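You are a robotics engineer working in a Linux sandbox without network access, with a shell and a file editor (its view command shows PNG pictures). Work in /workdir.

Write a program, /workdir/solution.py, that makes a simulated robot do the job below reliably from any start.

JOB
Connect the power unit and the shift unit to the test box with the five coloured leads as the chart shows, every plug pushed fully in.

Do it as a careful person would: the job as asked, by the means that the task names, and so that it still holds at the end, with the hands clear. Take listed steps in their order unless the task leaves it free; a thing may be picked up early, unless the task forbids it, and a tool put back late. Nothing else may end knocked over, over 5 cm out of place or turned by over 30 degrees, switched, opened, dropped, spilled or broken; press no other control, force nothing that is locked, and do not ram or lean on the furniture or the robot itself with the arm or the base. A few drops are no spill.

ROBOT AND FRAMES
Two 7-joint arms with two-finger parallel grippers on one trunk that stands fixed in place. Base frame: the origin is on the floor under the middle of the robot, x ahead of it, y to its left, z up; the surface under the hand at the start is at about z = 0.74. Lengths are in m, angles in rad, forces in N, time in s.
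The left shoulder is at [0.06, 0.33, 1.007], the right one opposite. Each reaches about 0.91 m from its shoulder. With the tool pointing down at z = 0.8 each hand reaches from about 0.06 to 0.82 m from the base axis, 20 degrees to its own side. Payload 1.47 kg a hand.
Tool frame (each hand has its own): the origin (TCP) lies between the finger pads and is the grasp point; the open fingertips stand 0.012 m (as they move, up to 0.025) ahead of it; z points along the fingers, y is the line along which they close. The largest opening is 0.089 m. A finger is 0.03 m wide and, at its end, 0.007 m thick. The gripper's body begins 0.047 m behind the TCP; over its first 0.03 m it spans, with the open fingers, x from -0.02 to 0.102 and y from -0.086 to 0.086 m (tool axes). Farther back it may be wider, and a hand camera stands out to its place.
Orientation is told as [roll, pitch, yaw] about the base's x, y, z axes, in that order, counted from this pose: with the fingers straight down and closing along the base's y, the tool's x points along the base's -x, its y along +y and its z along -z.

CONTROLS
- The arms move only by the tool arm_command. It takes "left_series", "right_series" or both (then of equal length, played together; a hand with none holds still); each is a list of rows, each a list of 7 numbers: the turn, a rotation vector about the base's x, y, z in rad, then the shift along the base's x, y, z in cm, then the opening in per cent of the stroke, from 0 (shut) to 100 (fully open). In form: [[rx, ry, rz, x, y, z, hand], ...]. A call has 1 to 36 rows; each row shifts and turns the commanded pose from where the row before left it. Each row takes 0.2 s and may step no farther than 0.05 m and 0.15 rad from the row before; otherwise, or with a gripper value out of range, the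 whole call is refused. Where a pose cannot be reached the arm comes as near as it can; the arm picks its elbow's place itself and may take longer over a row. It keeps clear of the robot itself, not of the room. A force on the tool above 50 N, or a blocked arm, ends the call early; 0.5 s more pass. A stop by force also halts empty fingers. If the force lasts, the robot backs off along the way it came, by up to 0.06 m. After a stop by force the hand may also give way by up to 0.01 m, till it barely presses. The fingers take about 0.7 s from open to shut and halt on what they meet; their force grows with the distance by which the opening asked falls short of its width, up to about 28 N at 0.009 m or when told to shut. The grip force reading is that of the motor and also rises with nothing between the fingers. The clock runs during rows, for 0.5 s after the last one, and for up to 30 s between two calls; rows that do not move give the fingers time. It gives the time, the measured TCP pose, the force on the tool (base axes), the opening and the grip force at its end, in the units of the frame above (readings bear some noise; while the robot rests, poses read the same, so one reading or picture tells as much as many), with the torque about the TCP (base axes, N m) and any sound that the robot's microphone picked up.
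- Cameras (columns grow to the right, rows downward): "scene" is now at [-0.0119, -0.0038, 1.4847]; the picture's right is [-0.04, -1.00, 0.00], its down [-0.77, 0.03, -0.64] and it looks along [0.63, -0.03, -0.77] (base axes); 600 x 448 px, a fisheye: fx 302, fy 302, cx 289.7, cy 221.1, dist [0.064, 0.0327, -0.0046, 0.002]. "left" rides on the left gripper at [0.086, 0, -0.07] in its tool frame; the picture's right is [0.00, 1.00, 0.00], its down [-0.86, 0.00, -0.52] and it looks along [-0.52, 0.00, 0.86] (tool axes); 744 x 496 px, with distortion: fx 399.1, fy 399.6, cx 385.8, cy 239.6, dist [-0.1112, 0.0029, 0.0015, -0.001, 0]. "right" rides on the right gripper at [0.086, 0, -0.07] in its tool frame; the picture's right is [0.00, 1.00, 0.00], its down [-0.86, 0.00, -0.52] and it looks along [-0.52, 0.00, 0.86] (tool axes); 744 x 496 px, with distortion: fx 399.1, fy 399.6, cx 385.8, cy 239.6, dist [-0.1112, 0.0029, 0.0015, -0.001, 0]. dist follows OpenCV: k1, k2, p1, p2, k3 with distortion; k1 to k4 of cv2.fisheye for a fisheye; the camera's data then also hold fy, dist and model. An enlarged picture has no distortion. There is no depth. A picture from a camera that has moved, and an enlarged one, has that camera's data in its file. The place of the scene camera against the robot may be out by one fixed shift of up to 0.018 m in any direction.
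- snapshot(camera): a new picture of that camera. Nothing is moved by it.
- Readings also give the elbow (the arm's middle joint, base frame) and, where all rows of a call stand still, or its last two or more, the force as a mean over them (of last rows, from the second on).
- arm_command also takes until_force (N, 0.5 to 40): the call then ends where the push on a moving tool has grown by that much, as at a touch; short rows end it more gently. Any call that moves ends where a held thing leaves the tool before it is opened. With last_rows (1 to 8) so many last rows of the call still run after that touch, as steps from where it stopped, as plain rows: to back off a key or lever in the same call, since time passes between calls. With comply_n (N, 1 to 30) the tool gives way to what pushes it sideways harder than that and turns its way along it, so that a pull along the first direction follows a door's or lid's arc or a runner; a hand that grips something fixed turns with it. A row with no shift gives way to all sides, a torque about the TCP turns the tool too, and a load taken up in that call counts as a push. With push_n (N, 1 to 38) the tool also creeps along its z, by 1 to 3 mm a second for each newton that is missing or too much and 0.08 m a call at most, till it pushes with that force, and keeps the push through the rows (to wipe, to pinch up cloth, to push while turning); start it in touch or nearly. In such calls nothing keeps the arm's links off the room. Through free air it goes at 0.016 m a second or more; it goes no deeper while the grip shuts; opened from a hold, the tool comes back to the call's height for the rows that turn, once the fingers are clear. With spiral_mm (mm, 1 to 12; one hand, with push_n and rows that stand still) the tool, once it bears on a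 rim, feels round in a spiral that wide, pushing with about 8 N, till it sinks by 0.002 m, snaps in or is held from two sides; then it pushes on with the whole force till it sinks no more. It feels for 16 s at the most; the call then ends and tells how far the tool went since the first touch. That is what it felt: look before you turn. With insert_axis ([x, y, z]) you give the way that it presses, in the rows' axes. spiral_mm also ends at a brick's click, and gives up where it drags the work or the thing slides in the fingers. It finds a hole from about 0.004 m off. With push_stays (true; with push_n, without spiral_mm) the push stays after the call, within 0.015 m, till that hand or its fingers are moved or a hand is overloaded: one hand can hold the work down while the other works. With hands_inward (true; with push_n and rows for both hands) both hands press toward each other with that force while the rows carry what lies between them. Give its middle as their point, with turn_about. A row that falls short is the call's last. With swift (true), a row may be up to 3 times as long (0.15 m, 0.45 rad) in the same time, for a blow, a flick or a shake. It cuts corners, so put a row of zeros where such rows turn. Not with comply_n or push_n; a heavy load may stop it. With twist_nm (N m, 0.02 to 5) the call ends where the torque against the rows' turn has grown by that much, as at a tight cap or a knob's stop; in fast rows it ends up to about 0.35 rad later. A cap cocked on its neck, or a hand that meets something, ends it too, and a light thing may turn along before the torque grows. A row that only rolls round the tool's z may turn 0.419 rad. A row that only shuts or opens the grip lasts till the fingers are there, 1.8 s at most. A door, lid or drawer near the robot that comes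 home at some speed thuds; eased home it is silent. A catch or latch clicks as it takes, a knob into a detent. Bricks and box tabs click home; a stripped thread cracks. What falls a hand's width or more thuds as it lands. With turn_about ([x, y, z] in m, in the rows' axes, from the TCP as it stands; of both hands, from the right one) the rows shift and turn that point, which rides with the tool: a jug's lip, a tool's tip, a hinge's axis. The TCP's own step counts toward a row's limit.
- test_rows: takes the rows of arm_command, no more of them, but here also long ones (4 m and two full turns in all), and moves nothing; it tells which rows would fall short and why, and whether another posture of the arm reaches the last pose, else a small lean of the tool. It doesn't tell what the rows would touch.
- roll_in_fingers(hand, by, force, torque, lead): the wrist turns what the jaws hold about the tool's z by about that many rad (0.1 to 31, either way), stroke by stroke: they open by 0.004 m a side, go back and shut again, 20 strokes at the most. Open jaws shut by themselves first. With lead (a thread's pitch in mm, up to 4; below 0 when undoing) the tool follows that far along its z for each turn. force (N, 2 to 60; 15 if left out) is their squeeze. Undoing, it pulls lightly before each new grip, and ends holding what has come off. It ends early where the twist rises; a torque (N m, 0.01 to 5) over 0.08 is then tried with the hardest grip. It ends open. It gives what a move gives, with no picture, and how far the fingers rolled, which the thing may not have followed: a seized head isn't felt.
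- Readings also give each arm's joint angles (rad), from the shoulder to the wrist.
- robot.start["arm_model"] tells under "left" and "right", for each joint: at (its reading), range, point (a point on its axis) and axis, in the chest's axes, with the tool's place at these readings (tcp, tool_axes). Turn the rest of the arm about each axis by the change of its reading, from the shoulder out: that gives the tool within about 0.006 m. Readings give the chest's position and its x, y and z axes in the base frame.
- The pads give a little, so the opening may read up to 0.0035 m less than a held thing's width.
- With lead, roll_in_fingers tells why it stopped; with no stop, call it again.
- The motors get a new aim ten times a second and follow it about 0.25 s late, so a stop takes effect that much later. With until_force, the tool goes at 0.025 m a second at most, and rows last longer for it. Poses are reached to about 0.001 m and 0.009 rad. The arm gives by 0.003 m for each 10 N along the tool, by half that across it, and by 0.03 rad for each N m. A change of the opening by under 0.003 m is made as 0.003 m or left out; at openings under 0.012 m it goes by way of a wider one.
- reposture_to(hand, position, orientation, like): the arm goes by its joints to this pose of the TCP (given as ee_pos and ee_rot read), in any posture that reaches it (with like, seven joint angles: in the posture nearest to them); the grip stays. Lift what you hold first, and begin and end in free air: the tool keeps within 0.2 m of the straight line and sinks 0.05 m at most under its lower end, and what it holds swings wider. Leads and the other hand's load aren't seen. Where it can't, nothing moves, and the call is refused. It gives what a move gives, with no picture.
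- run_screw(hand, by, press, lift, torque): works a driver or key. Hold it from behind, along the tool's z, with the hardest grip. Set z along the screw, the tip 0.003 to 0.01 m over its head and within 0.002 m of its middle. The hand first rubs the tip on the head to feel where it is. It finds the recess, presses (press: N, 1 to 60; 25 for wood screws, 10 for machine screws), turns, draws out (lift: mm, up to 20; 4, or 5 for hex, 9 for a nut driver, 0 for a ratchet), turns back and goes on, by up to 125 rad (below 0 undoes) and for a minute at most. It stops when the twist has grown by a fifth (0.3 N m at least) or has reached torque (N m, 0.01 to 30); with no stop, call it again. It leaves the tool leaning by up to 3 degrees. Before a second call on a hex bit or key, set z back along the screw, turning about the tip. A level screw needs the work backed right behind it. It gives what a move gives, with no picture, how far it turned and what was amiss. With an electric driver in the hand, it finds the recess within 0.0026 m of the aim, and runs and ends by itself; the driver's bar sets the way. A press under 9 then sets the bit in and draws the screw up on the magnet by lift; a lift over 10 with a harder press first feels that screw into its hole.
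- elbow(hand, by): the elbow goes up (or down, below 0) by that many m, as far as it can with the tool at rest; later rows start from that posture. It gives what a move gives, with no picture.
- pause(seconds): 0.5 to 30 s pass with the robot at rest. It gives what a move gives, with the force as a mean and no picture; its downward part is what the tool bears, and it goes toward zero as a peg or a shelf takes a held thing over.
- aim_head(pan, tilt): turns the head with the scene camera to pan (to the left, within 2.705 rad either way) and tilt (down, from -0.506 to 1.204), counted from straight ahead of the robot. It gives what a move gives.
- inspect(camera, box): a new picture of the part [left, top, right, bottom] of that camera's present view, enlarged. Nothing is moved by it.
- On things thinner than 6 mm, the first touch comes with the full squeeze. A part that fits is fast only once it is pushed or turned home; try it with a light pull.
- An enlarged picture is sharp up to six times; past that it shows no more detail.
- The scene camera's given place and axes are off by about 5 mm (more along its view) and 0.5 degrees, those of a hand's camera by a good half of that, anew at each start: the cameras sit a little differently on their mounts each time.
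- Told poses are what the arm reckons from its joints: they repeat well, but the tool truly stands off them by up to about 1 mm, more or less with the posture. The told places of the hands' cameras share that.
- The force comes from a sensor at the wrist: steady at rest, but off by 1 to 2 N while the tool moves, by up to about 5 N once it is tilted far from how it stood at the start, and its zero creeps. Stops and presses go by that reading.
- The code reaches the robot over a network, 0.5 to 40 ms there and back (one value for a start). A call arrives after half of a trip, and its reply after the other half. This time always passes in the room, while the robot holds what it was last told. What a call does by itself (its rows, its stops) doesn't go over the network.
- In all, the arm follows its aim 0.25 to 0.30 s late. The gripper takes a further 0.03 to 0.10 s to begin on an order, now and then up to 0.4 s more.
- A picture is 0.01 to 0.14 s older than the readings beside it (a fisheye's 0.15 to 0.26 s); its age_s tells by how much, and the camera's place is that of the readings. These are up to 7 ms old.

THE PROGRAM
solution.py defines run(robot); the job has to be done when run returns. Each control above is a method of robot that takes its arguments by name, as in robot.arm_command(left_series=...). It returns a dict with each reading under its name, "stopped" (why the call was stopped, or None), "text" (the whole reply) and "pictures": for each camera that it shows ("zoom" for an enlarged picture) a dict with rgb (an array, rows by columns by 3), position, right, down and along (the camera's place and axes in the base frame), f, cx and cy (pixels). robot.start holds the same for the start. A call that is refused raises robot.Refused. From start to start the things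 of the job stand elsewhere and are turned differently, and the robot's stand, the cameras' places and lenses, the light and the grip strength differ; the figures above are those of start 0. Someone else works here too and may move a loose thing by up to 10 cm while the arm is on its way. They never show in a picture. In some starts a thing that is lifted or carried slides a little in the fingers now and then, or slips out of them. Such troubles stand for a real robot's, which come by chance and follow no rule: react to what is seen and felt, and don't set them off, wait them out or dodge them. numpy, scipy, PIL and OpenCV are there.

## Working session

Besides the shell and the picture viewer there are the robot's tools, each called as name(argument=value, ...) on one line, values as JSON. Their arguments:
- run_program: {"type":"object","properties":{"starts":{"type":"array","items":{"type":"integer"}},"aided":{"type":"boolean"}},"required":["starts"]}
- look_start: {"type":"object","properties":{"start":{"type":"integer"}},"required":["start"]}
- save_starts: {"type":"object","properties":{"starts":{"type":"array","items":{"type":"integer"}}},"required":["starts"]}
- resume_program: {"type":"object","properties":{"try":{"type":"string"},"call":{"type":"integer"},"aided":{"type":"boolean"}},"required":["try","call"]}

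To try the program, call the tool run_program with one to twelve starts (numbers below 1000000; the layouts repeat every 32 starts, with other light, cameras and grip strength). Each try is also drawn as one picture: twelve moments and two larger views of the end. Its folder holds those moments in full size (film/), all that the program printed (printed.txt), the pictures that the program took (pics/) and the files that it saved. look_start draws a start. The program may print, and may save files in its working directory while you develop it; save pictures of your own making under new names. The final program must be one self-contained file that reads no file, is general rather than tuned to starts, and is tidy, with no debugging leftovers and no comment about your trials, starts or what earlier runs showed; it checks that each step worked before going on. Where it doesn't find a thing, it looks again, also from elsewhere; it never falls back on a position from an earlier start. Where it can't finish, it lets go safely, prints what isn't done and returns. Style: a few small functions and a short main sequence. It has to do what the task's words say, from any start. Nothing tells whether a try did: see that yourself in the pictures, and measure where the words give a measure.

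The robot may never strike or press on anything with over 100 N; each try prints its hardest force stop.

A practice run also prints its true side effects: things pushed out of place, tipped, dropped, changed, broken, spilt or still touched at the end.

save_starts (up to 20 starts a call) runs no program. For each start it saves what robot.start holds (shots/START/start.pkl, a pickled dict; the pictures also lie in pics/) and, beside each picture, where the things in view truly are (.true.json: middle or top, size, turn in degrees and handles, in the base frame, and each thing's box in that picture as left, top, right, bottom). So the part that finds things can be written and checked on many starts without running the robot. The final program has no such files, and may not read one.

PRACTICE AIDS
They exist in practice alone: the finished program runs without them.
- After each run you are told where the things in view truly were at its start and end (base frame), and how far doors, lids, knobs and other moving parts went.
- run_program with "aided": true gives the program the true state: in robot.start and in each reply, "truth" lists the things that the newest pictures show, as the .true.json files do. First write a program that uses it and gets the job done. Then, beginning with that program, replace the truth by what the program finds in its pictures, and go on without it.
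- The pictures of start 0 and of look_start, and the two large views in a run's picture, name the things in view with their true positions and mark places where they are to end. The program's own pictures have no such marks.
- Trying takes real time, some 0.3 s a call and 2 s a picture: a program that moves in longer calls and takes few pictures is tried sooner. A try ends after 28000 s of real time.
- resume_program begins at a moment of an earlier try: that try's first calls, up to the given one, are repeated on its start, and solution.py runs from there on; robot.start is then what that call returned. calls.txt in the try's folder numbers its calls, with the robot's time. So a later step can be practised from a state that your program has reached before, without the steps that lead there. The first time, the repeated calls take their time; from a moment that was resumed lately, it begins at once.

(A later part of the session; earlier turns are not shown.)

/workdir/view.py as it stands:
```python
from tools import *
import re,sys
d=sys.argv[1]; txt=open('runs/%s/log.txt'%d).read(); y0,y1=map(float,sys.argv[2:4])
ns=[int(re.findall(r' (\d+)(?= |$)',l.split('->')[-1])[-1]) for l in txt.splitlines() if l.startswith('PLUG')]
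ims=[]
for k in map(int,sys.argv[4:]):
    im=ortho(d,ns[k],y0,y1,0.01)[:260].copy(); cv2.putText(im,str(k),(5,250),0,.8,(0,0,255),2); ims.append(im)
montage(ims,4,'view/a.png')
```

```bash
cd /workdir && python3 view.py 042_start81 0.10 -0.35 0 1 2 3 4 5 8 9 14 24 27 32 36 43 45 46; grep -n "effort" runs/042_start81/log.txt | head -5 | cut -c1-250;  grep "^PLUG" runs/042_start81/log.txt | head -5
```

```text
11:   effort (np.float64(1.827230741804584), 9) [('blue', np.float64(-0.03), 'white', np.float64(-0.15)), ('white', np.float64(-0.11), 'blue', np.float64(-0.03))]
31:   effort (np.float64(1.6825943506195753), 4) [('blue', np.float64(-0.03), 'white', np.float64(-0.15)), ('white', np.float64(-0.11), 'blue', np.float64(-0.03))]
51:   effort (np.float64(1.7743261005725706), 0) [('blue', np.float64(-0.03), 'white', np.float64(-0.15)), ('white', np.float64(-0.11), 'blue', np.float64(-0.03))]
70:   effort (np.float64(2.970771030615894), 5) [('white', np.float64(-0.1), 'blue', np.float64(-0.09))]
93:   effort (np.float64(1.5903622220964748), 0) []
PLUG black right [-0.0247 -0.226 ] -7 -> -0.09 45  
PLUG black right [-0.038  -0.2656] -34 -> -0.245 66  
PLUG white right [-0.0949 -0.1508] -36 -> -0.295 87  
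PLUG blue right [-0.0885 -0.0892] 46 -> -0.195 107  
PLUG blue left [-0.0986  0.0053] 49 -> -0.0 132  
```

View /workdir/view/a.png

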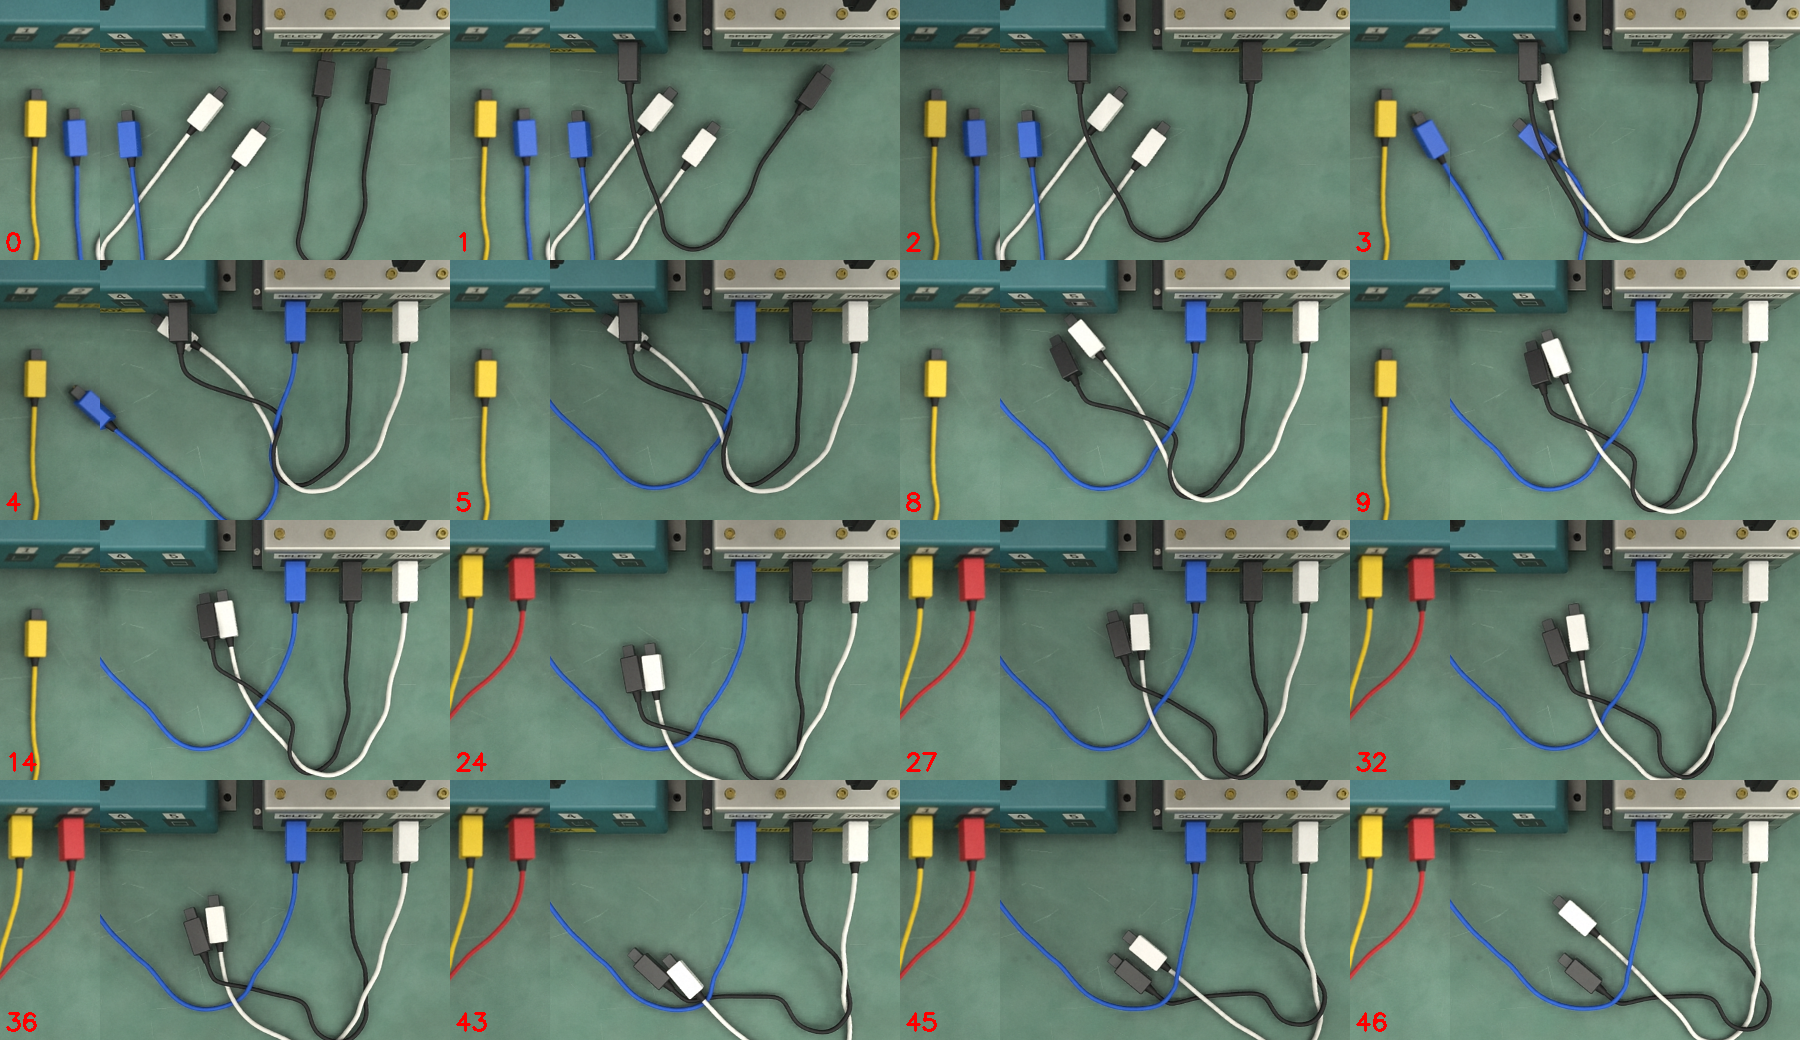

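```bash
cd /workdir && ls && cat build.sh && wc -l src/*.py && cat src/50_plan.py src/90_main.py
```

```text
__pycache__
brief.py
build.sh
cache.pkl
calls.py
charts.pkl
core.py
dbg.py
dev_tail.py
dirs.pkl
ed.py
exp_tail.py
final_a.py
fs.py
lib0.py
main_keep.txt
ok.py
oldsol.py
peeks.pkl
pics
prep.py
runs
shots
sol.py
solution.py
src
src_v3
src_v4
start0
t1.py
t10.py
t11.py
t12.py
t13.py
t14.py
t15.py
t16.py
t17.py
t18.py
t19.py
t2.py
t20.py
t21.py
t3.py
t4.py
t5.py
t6.py
t7.py
t8.py
t9.py
tools.py
view
view.py
#!/bin/bash
cd /workdir
cat src/[0-9]*.py > sol.py
if [ "$1" = final ]; then grep -v '# DEBUG$' sol.py > solution.py; else cat sol.py dev_tail.py > solution.py; fi
python3 -c "import solution"
  216 src/10_base.py
  121 src/20_panel.py
   86 src/30_chart.py
  180 src/40_plugs.py
  368 src/50_plan.py
  281 src/60_hands.py
   61 src/90_main.py
 1313 total

# ---------------------------------------------------------------- what lies where

class Job:
    """The hands, the sockets, and the leads as they were last seen."""

    def __init__(self, hands, panel, wiring):
        self.hands, self.panel, self.wiring = hands, panel, wiring
        self.pushed = {}                      # sockets pushed into, with the gap first seen afterwards
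        self.filled, self.proud, self.loose, self.cables = set(), {}, [], {}
        self.strands = {}                     # for each loose plug, its half of the lead
        self.setbacks = []                    # for each attempt that didn't plug in: the plug and the grasp
        self.urgent = None                    # the colour of the lead for which another has last made way

    def open_sockets(self, colour):
        return [socket for socket, its in self.wiring.items() if its == colour and socket not in self.filled]

    def plugs(self):
        return self.loose + [seated(self.wiring[socket], socket) for socket in self.filled]

    def outlines_but(self, plug):
        others = [other for other in self.plugs()
                  if other.colour != plug.colour or np.linalg.norm(other.place - plug.place) > 0.012]
        return np.vstack([NOWHERE] + [other.outline() for other in others])

    def socket_for(self, plug):
        """The left plug of a lead goes to its left socket."""
        mates = [other for other in self.loose if other.colour == plug.colour and other is not plug]
        sockets = sorted(self.open_sockets(plug.colour), key=lambda socket: socket.place[1])
        if mates:
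            return sockets[int(plug.place[1] > mates[0].place[1])]
        return min(sockets, key=lambda socket: np.linalg.norm(socket.place - plug.place))

    def cable(self, sight, colour, grid):
        """Points of a lead's cable over a grid on the bench; it hangs higher near its sockets."""
        ends = [socket.place for socket in self.filled if self.wiring[socket] == colour]
        away = np.min([np.linalg.norm(grid - end, axis=-1) for end in ends], axis=0) if ends else 1
        heights = np.interp(away, [0.07, 0.16], [SOCKET_HEIGHT, 0.022 if len(ends) == 2 else 0.004])
        return sight.cable(colour, grid + np.multiply.outer(heights, UP))

    def on_bench(self, view, grid):
        sight = Sight(view, grid[::3, ::3])
        sight.erase_beyond(self.panel.shifted(-0.003, 0, 0.01))
        for socket in self.filled:
            sight.erase(seated(self.wiring[socket], socket))
        return sight

    def check_sockets(self, hand):
        """See which sockets on this hand's side hold their plug, and which plugs stand proud."""
        sockets = [socket for socket in self.pushed if (self.panel.local(socket.place)[1] + 0.02) * hand.sign > 0]
        if not sockets:
            return
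        row = self.panel.shifted(0, 0, SOCKET_HEIGHT)
        view = hand.look(row.world(lattice([-0.07, 0.01], hand.sign * np.array([-0.03, 0.33]), 0)))
        sight = Sight(view, self.panel.world(patch(-0.1, 0, -0.4, 0.4, 0.005)))
        sight.erase_beyond(row.shifted(0, 0, BODY[2] / 2))
        for socket in sockets:
            home = seated(self.wiring[socket], socket)
            plug, rating = polish(sight.judge(home), home)
            gap, aside, _ = -home.frame.local(plug.place)
            print('   check', plug.colour, round(1000 * gap, 1), round(1000 * aside, 1), round(rating, 2), truth_of(home))  # DEBUG
            self.filled.discard(socket)
            self.proud.pop(socket, None)
            if rating > 0.25 and gap < 0.013 and abs(aside) < 0.006:
                self.filled.add(socket)
                self.pushed[socket] = gap if self.pushed[socket] is None else self.pushed[socket]
                if gap > min(self.pushed[socket] + 0.0009, 0.0025):
                    self.proud[socket] = gap

    def missing(self, colour):
        return len(self.open_sockets(colour)) - sum(plug.colour == colour for plug in self.loose)

    def find_loose(self, sights):
        """Add the best matches of missing plugs to the loose ones, and take them out of the sights."""
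        matches = [(*match, sight) for sight, grid in sights for colour in COLOURS if self.missing(colour)
                   for match in sight.find_all(colour, grid)]
        for plug, rating, source in sorted(matches, key=lambda match: -match[1]):
            mates = [other for other in self.loose if other.colour == plug.colour]
            apart = all(np.linalg.norm(other.place - plug.place) > 0.014 for other in mates)
            if rating > 0.25 and apart and self.missing(plug.colour):
                self.loose.append(plug)
                self.strands[plug] = source.strand(plug)
                print('   loose', plug.colour, self.panel.local(plug.place)[:2], round(np.degrees(plug.frame.yaw)), round(rating, 2), truth_of(plug))  # DEBUG
                for sight, _ in sights:
                    sight.erase(plug)

    def suspect_hidden(self):
        """Take a missing plug to lie where its colour shows from under a plug in a socket."""
        for colour, points in self.cables.items():
            known = [plug.place[:2] for plug in self.plugs() if plug.colour == colour]
            covers = [seated(colour, socket).place[:2] for socket in self.filled if self.wiring[socket] != colour]
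            if len(known) == 1 and covers and len(points):
                flat = points[:, :2]
                near = points[(cdist(flat, covers).min(1) < 0.035) & (cdist(flat, known).min(1) > 0.05)]
                if len(near) > 8:
                    deepest = near[np.argsort(self.panel.local(near)[:, 0])[-8:]]
                    self.loose.append(lying(colour, np.median(deepest, axis=0), self.panel.yaw))
                    print('   ghost', colour, self.panel.local(self.loose[-1].place)[:2], truth_of(self.loose[-1]))  # DEBUG

    def survey(self, back=0.0, out=0.0):
        """Look at sockets, plugs and cables, with each hand above its half of the bench."""
        sights = []
        for hand in sorted(self.hands, key=lambda hand: hand.sign * hand.place[1]):   # the inner one makes room
            hand.opening = STROKE
            middle = self.panel.world([-0.01 - back, (0.16 + out) * hand.sign, 0])
            hand.go(hand.aimed(middle, 0.34, self.panel.yaw, 0.3))
        for hand in self.hands if not (back or out) else ():
            self.check_sockets(hand)
        for hand in self.hands:
            grid = self.panel.world(patch(-0.30, -0.012, -0.02, 0.56, 0.002) * [1, hand.sign, 1])
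            sights.append((self.on_bench(hand.look(grid[::5, ::5]), grid), grid))
        self.loose, self.strands = [], {}
        for _ in range(2):                    # two plugs that touch are found one after the other
            self.find_loose(sights)
        self.cables = {colour: np.vstack([self.cable(sight, colour, grid) for sight, grid in sights])
                       for colour in COLOURS}

    def tried(self, plug):
        """The grasps that came to nothing on this plug about where it lies now."""
        return [grasp for earlier, grasp in self.setbacks
                if earlier.colour == plug.colour and np.linalg.norm(earlier.place - plug.place) < 0.018]

    def undone(self):
        """The colours of the leads that are not seen to be home at both ends."""
        return {colour for socket, colour in self.wiring.items() if socket not in self.filled or socket in self.proud}


# ---------------------------------------------------------------- which plug comes next

def finger_reach(points, opening=FINGERS):
    """How far the fingers stand out from their middle, at the height of each point."""
    return opening / 2 + np.interp(points[:, 2] - BENCH, [0.015, 0.02, 0.038, 0.044], [0.009, 0.014, 0.014, 0.018])


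def gripper_clears(job, frame):
    """Whether the gripper, lowered with this place and heading, stays off the boxes."""
    corners = [[0.02, 0.058, 0], [0.02, -0.058, 0], [-0.1, 0.055, 0], [-0.1, -0.055, 0]]
    return job.panel.local(frame.world(corners))[:, 0].max() < -0.001


def crowding(job, plug, points):
    """From 0 where the points leave the plug free to be taken, to 1 where they cover it."""
    if len(points) < 3:
        return 0.0
    middle = -0.005 if gripper_clears(job, plug.frame.shifted(-0.017, 0, 0)) else -0.04
    spine = plug.world([[middle + along, 0, 0] for along in (-0.009, 0, 0.009)])
    needed = np.where(points[:, 2] > BENCH + 0.009, finger_reach(points), 0.008)
    gaps = cdist(spine[:, :2], points[:, :2]).min(0) - needed
    return float(ramp(-np.sort(gaps)[2], -0.003, 0.016) ** 2)


def course(one, other):
    """How a lead will roughly lie between two plugs, from the first one on."""
    t = np.linspace(0, 1, 80)[:, None]
    weights = [1, 3, 3, 1] * t ** np.arange(4) * (1 - t) ** np.arange(3, -1, -1)
    for arm in np.arange(0.04, 0.3, 0.01):
        ends = [[-0.028, 0, 0], [-0.028 - arm, 0, 0]]
        curve = weights @ np.vstack([one.world(ends), other.world(ends[::-1])])
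        if np.linalg.norm(np.diff(curve, axis=0), axis=1).sum() > CABLE:
            break
    return np.vstack([one.outline(), curve[:-16] - 0.06 * (t * (1 - t))[:-16] * UP])


def drawn_along(plug, mate, home):
    """Where the springy lead will roughly bring a plug when its mate is carried home."""
    side = np.sign(plug.place[1] - mate.place[1])
    ahead, across = (home.place - mate.place)[:2] * [1, side]
    shift = [0.35 * ahead + 0.12 * across, side * 0.2 * (ahead + across), 0]
    return plug.moved(shift, side * (2 * ahead - 4 * across) * UP)


def runs_under(job, plug, other):
    """Whether the plug's cable passes under that of the other where they first cross."""
    if plug not in job.strands or other not in job.strands:
        return False
    (mine, shown), (its, covering) = job.strands[plug], job.strands[other]
    gaps = cdist(mine[:, :2], its[:, :2])
    near = np.flatnonzero(gaps.min(1) < 0.0025)
    near = near[near - np.arange(len(near)) < near[:1] + 10]
    return len(near) > 0 and shown[near].mean() + 0.2 < covering[gaps[near].argmin(1)].mean()


def next_plug(job):
    """The first plug of the order in which the leads will be least in the way and don't wind round each other."""
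    homes = {plug: seated(plug.colour, job.socket_for(plug)) for plug in job.loose}

    @lru_cache(None)
    def lead(colour, moved):
        """The poses of a lead's plugs once those given have gone home, and the points that it then covers."""
        ends = {end: homes[end] if end in moved else end for end in job.plugs() if end.colour == colour}
        for end in ends if len(moved) == 1 else ():
            if end in homes and end not in moved:
                ends[end] = drawn_along(end, *moved, homes[next(iter(moved))])
        poses = list(ends.values())
        cable = [course(*poses), course(*poses[::-1])] if moved and len(poses) == 2 else [job.cables[colour]]
        return ends, np.vstack([pose.outline() for pose in poses] + cable)

    @lru_cache(None)
    def hindrance(plug, own_moved, colour, moved):
        pose, (ends, points) = lead(plug.colour, own_moved)[0][plug], lead(colour, moved)
        waiting = [end for end in ends if end in homes and end not in moved]
        if colour != plug.colour:
            buried = any(np.linalg.norm((homes[end].place - pose.place)[:2]) < 0.025 for end in moved)
            beneath = any(runs_under(job, plug, end) for end in waiting)
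            return crowding(job, pose, points) + 2 * buried + 0.8 * beneath + 0.1 * (len(waiting) == 1)
        cost = 0.1 * (not gripper_clears(job, pose.frame.shifted(-0.017, 0, 0)))
        for end, mate in ends.items():
            if end is not plug:
                cost += crowding(job, pose, mate.outline() if end in waiting else course(mate, pose))
        return cost + np.linalg.norm(homes[plug].place - plug.place) * (len(waiting) == 2)

    @lru_cache(None)
    def effort(moved):
        options, parts = [], {colour: frozenset(end for end in moved if end.colour == colour) for colour in COLOURS}
        for k, plug in enumerate(job.loose):
            if plug not in moved:
                cost = sum(hindrance(plug, parts[plug.colour], *part) for part in parts.items())
                cost += 0 if moved else 0.15 * len(job.tried(plug)) ** 2 - 2 * (plug.colour == job.urgent)
                options.append((cost + effort(moved | {plug})[0], k))
        return min(options, default=(0.0, None))

    print('   effort', effort(frozenset()), [(a.colour, round(job.panel.local(a.place)[1], 2), b.colour, round(job.panel.local(b.place)[1], 2)) for a in job.loose for b in job.loose if a.colour != b.colour and runs_under(job, a, b)])  # DEBUG
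    job.order = lambda done=frozenset(): [] if effort(done)[1] is None else [job.loose[effort(done)[1]]] + job.order(done | {job.loose[effort(done)[1]]})  # DEBUG
    return job.loose[effort(frozenset())[1]]


# ---------------------------------------------------------------- where to take it

# Uses: "insert" or "lift" by the body, "drag" by the tail, or "slide" with shut fingers on the top.
Grasp = namedtuple("Grasp", "use frame opening height entry")


def other_cables(job, sight, plug, tail, grid):
    """Points of all cables near a plug but its own tail."""
    others = [colour for colour in COLOURS if colour != plug.colour]
    seen = np.vstack([job.cable(sight, colour, grid) for colour in others])
    over = plug.frame.local(sight.view.on_level(sight.view.pixels(seen), BENCH + BODY[2]))
    on_top = seen[(abs(over[:, :2]) < [0.016, 0.007]).all(1)]
    sight.erase(plug, 0.001)
    own = sight.cable(plug.colour, grid + 0.004 * UP)
    own = own[cdist(own[:, :2], [frame.place[:2] for frame in tail]).min(1) > 0.006]
    return np.vstack([own, on_top] + [job.cable(sight, colour, grid) for colour in others])


def above(points, height):
    return points[points[:, 2] > BENCH + height]


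def under_fingers(points, frame, opening, margin=0.0):
    along, aside, _ = abs(frame.local(points)).T
    return points[(along < 0.0165 + margin) & (aside < finger_reach(points, opening) + margin)]


def way_in(job, frame, solid, cables):
    """The nearest place where the shut fingers get down between hanging cables to slide to the frame, or None."""
    hanging, high = above(cables, 0.012), above(solid, 0.018)
    shifts = lattice(span(0.036, 0.006), span(0.036, 0.006), 0).reshape(-1, 3)
    for shift in sorted(shifts, key=np.linalg.norm):
        entry = frame.shifted(*shift)
        if len(under_fingers(hanging, entry, 0, 0.003)) < 2 and gripper_clears(job, entry):
            if not any(len(under_fingers(high, frame.shifted(*part * shift), 0, 0.001)) for part in (0.33, 0.67, 1)):
                return entry.place
    return None


def candidates(plug, tail, flip, direct):
    """Grasps of a plug, each with what it costs where nothing is in the way."""
    def at(along, aside, turned=0.0):
        return Frame(plug.world([along, aside, 0]), plug.frame.yaw + flip + turned)

    for along in np.arange(-0.025, 0.026, 0.004):
        use = "insert" if direct and -0.02 < along <= 0 else "lift"
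        for aside in (0, -0.002, 0.002) if along < 0.02 else ():
            cost = 800 * abs(along + 0.005) + 4000 * abs(aside) + 60 * (use == "lift")
            yield cost, Grasp(use, at(along, aside), FINGERS, 0.002, None)
        for aside, turned in lattice([0, -0.005, 0.005], [0, -wrapped(plug.frame.yaw + flip)]).reshape(-1, 2):
            cost = 95 + 400 * abs(along) + 1000 * abs(aside) + 5 * abs(turned)
            yield cost, Grasp("slide", at(along, aside, turned), SHUT, 0.016, None)
    for k, frame in enumerate(tail[2:]):
        yield 75 + 1.5 * k, Grasp("drag", Frame(frame.place, frame.yaw + flip), 0.016, 0.0003, None)


def approaches(job, grasp, solid, cables):
    """The grasp made straight down and, under hanging cables, from beside; each with the cable points it meets."""
    points = under_fingers(cables, grasp.frame, grasp.opening)
    yield grasp, points
    high = points[:, 2] > BENCH + (0.014 if grasp.use == "drag" else 0.019)
    if high.sum() > 3 and (entry := way_in(job, grasp.frame, solid, cables)) is not None:
        yield grasp._replace(entry=entry), points[~high]


def cable_cost(plug, grasp, met, cables):
    """What the cables add to the cost of a grasp; none of them may be caught between the fingers."""
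    cost = 0 if grasp.entry is None else 5 + 400 * np.linalg.norm(grasp.entry - grasp.frame.place)
    off_bench = (met[:, 2] > BENCH + 0.009) | (abs(plug.frame.local(met))[:, :2] < [0.017, 0.008]).all(1)
    between = abs(grasp.frame.local(met)[:, 1]) < grasp.opening / 2 + 0.003
    if grasp.use == "slide":
        return cost + off_bench.sum()
    if grasp.use == "drag":
        cost += 0.5 * min(len(under_fingers(cables, grasp.frame, grasp.opening, 0.008)), 100)
    caught = (between & (off_bench | (grasp.use == "drag"))).sum()
    return cost + 300 * (caught > 3) + caught + (0.1 + 0.3 * off_bench).sum()


def plan_grasp(job, plug, options, cables):
    """The cheapest grasp that has room, or None; a kind of grasp that failed here costs more."""
    solid, least, best = job.outlines_but(plug), 300, None
    failed = [(grasp.use, grasp.entry is None) for grasp in job.tried(plug) if grasp]
    for base, plain in sorted(options, key=lambda option: option[0]):
        if base >= least:
            break
        if len(under_fingers(solid, plain.frame, plain.opening)) or not gripper_clears(job, plain.frame):
            continue
        for grasp, met in approaches(job, plain, solid, cables):
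            cost = base + cable_cost(plug, grasp, met, cables) + 40 * failed.count((grasp.use, grasp.entry is None))
            if cost < least:
                over_cable = grasp.opening == FINGERS and len(met) > 3
                least, best = cost, grasp._replace(height=0.0055) if over_cable else grasp
    print('   grasp', best and (round(least), *(1000 * plug.frame.local(best.frame.place)[:2]).round().tolist(), best.entry is not None and (1000 * best.frame.local(best.entry)[:2]).round().tolist(), 'ok' if best.use == 'insert' else best.use))  # DEBUG
    return best


def drag_cost(job, plug, grasp, shift, solid, hanging):
    """What speaks against moving the plug by this shift without lifting it."""
    frames = [Frame(grasp.frame.place + part * shift, grasp.frame.yaw) for part in (0.25, 0.5, 0.75, 1)]
    blocked = any(len(under_fingers(solid, frame, 0)) or not gripper_clears(job, frame) for frame in frames)
    way, tail = np.linalg.norm(shift), grasp.frame.place - plug.place
    slack = grasp.use == "drag" and shift @ tail < 0.4 * way * np.linalg.norm(tail)
    met = sum(len(under_fingers(hanging, frame, 0)) for frame in frames)
    return 3 * (blocked or slack or way < 0.02) + 0.005 * met + 2 * way


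def free_spot(job, plug, yaw, grasp=None):
    """A place nearby where the plug can be taken more easily; with a grasp, one to which that drags it."""
    solid = job.outlines_but(plug)
    cables = np.vstack([points for colour, points in job.cables.items() if colour != plug.colour])
    mates = [other.place for other in job.plugs() if other.colour == plug.colour] + [plug.place]
    options = []
    for shift in lattice(span(0.1, 0.0125), span(0.1, 0.0125), 0).reshape(-1, 3):
        spot = lying(plug.colour, plug.place + shift, yaw)
        depth = -job.panel.local(spot.place)[0]
        if 0.05 < depth < 0.22 and cdist([spot.place], mates).max() < 0.3:
            cost = crowding(job, spot, solid) + crowding(job, spot, cables)
            cost += 2 * np.linalg.norm(shift) + 4 * max(depth - 0.14, 0)
            cost += not gripper_clears(job, spot.frame.shifted(0.005, 0, 0))
            cost += drag_cost(job, plug, grasp, shift, solid, above(cables, 0.012)) if grasp else 0
            options.append((cost, spot))
    return min(options, key=lambda option: option[0], default=(0, plug))[1]


# ---------------------------------------------------------------- when a plug has to come out again

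def blocker(job, plug):
    """The filled socket whose plug has to make way because this plug can't be got at, or None."""
    def gap(socket):
        colour = job.wiring[socket]
        lead = np.vstack([job.cables[colour], seated(colour, socket).outline()])
        nearest = 0.05 if colour == plug.colour else cdist([plug.place[:2]], lead[:, :2]).min()
        return nearest + 0.5 * np.linalg.norm((socket.world([-0.05, 0, 0]) - plug.place)[:2])

    failures = sum(1 if grasp else 3 for grasp in job.tried(plug))
    socket = min(job.filled, key=gap, default=None) if failures >= 4 else None
    return socket if socket and gap(socket) < 0.012 * failures else None


def obstruction(job):
    """The colour of a plug that is stuck and the socket to be emptied for it, or None."""
    return next(((plug.colour, socket) for plug in job.loose if (socket := blocker(job, plug))), None)

# ---------------------------------------------------------------- the job

def prepare(robot, hands):
    """Find the sockets and read the chart."""
    for hand in hands:
        hand.step_aside()
    boxes, places = survey_boxes(hands, find_test_box(robot))
    panel = Frame([*places[0].mean(0)[:2], BENCH], row_frame(np.concatenate(places)).yaw)
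    sockets = [[Frame(place, panel.yaw) for place in box] for box in places]
    return Job(hands, panel, read_chart(robot, [box[0][1] for box in boxes], sockets))


def look_round(job):
    """Survey the bench; from other places too while plugs are missing."""
    job.survey()
    for back, out in ((0.08, 0.0), (0.04, 0.15), (0.02, -0.04)):
        if not job.loose and any(map(job.missing, COLOURS)):
            job.survey(back, out)
    job.suspect_hidden()


def wire_up(job):
    """Look, deal with one plug, and look again, until all are seen to be home."""
    look_round(job)
    for _ in range(70):
        if found := obstruction(job):
            (job.urgent, socket), job.setbacks = found, []
            redo(job, socket, take_out=True)
        elif job.loose:
            advance(job, next_plug(job))
        elif job.proud:
            redo(job, next(iter(job.proud)))
        else:
            break
        look_round(job)
    print('! filled', len(job.filled), 'setbacks', len(job.setbacks), 'proud', len(job.proud))  # DEBUG


def withdraw(hand):
    """Set down what the hand still holds and take it clear."""
    with suppress(Trouble, hand.robot.Refused):
        if hand.opening == 0:
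            lower(hand, (hand.place, hand.axes), 0.002)
        if hand.place[2] < HOVER - 0.01:
            let_go(hand, 0.02)
        hand.step_aside()


def run(robot):
    hands, job = [Hand(robot, side) for side in SIDES], None
    try:
        job = prepare(robot, hands)
        wire_up(job)
    except Exception as trouble:              # whatever it is, the hands have to let go
        print("Stopped:", trouble)
        __import__('traceback').print_exc(file=__import__('sys').stdout); print("! Stopped:", trouble)  # DEBUG
    for hand in hands:
        withdraw(hand)
    undone = job.undone() if job else COLOURS
    print(f"Not done: leads not fully connected: {', '.join(undone)}." if undone else "All five leads are connected.")
```

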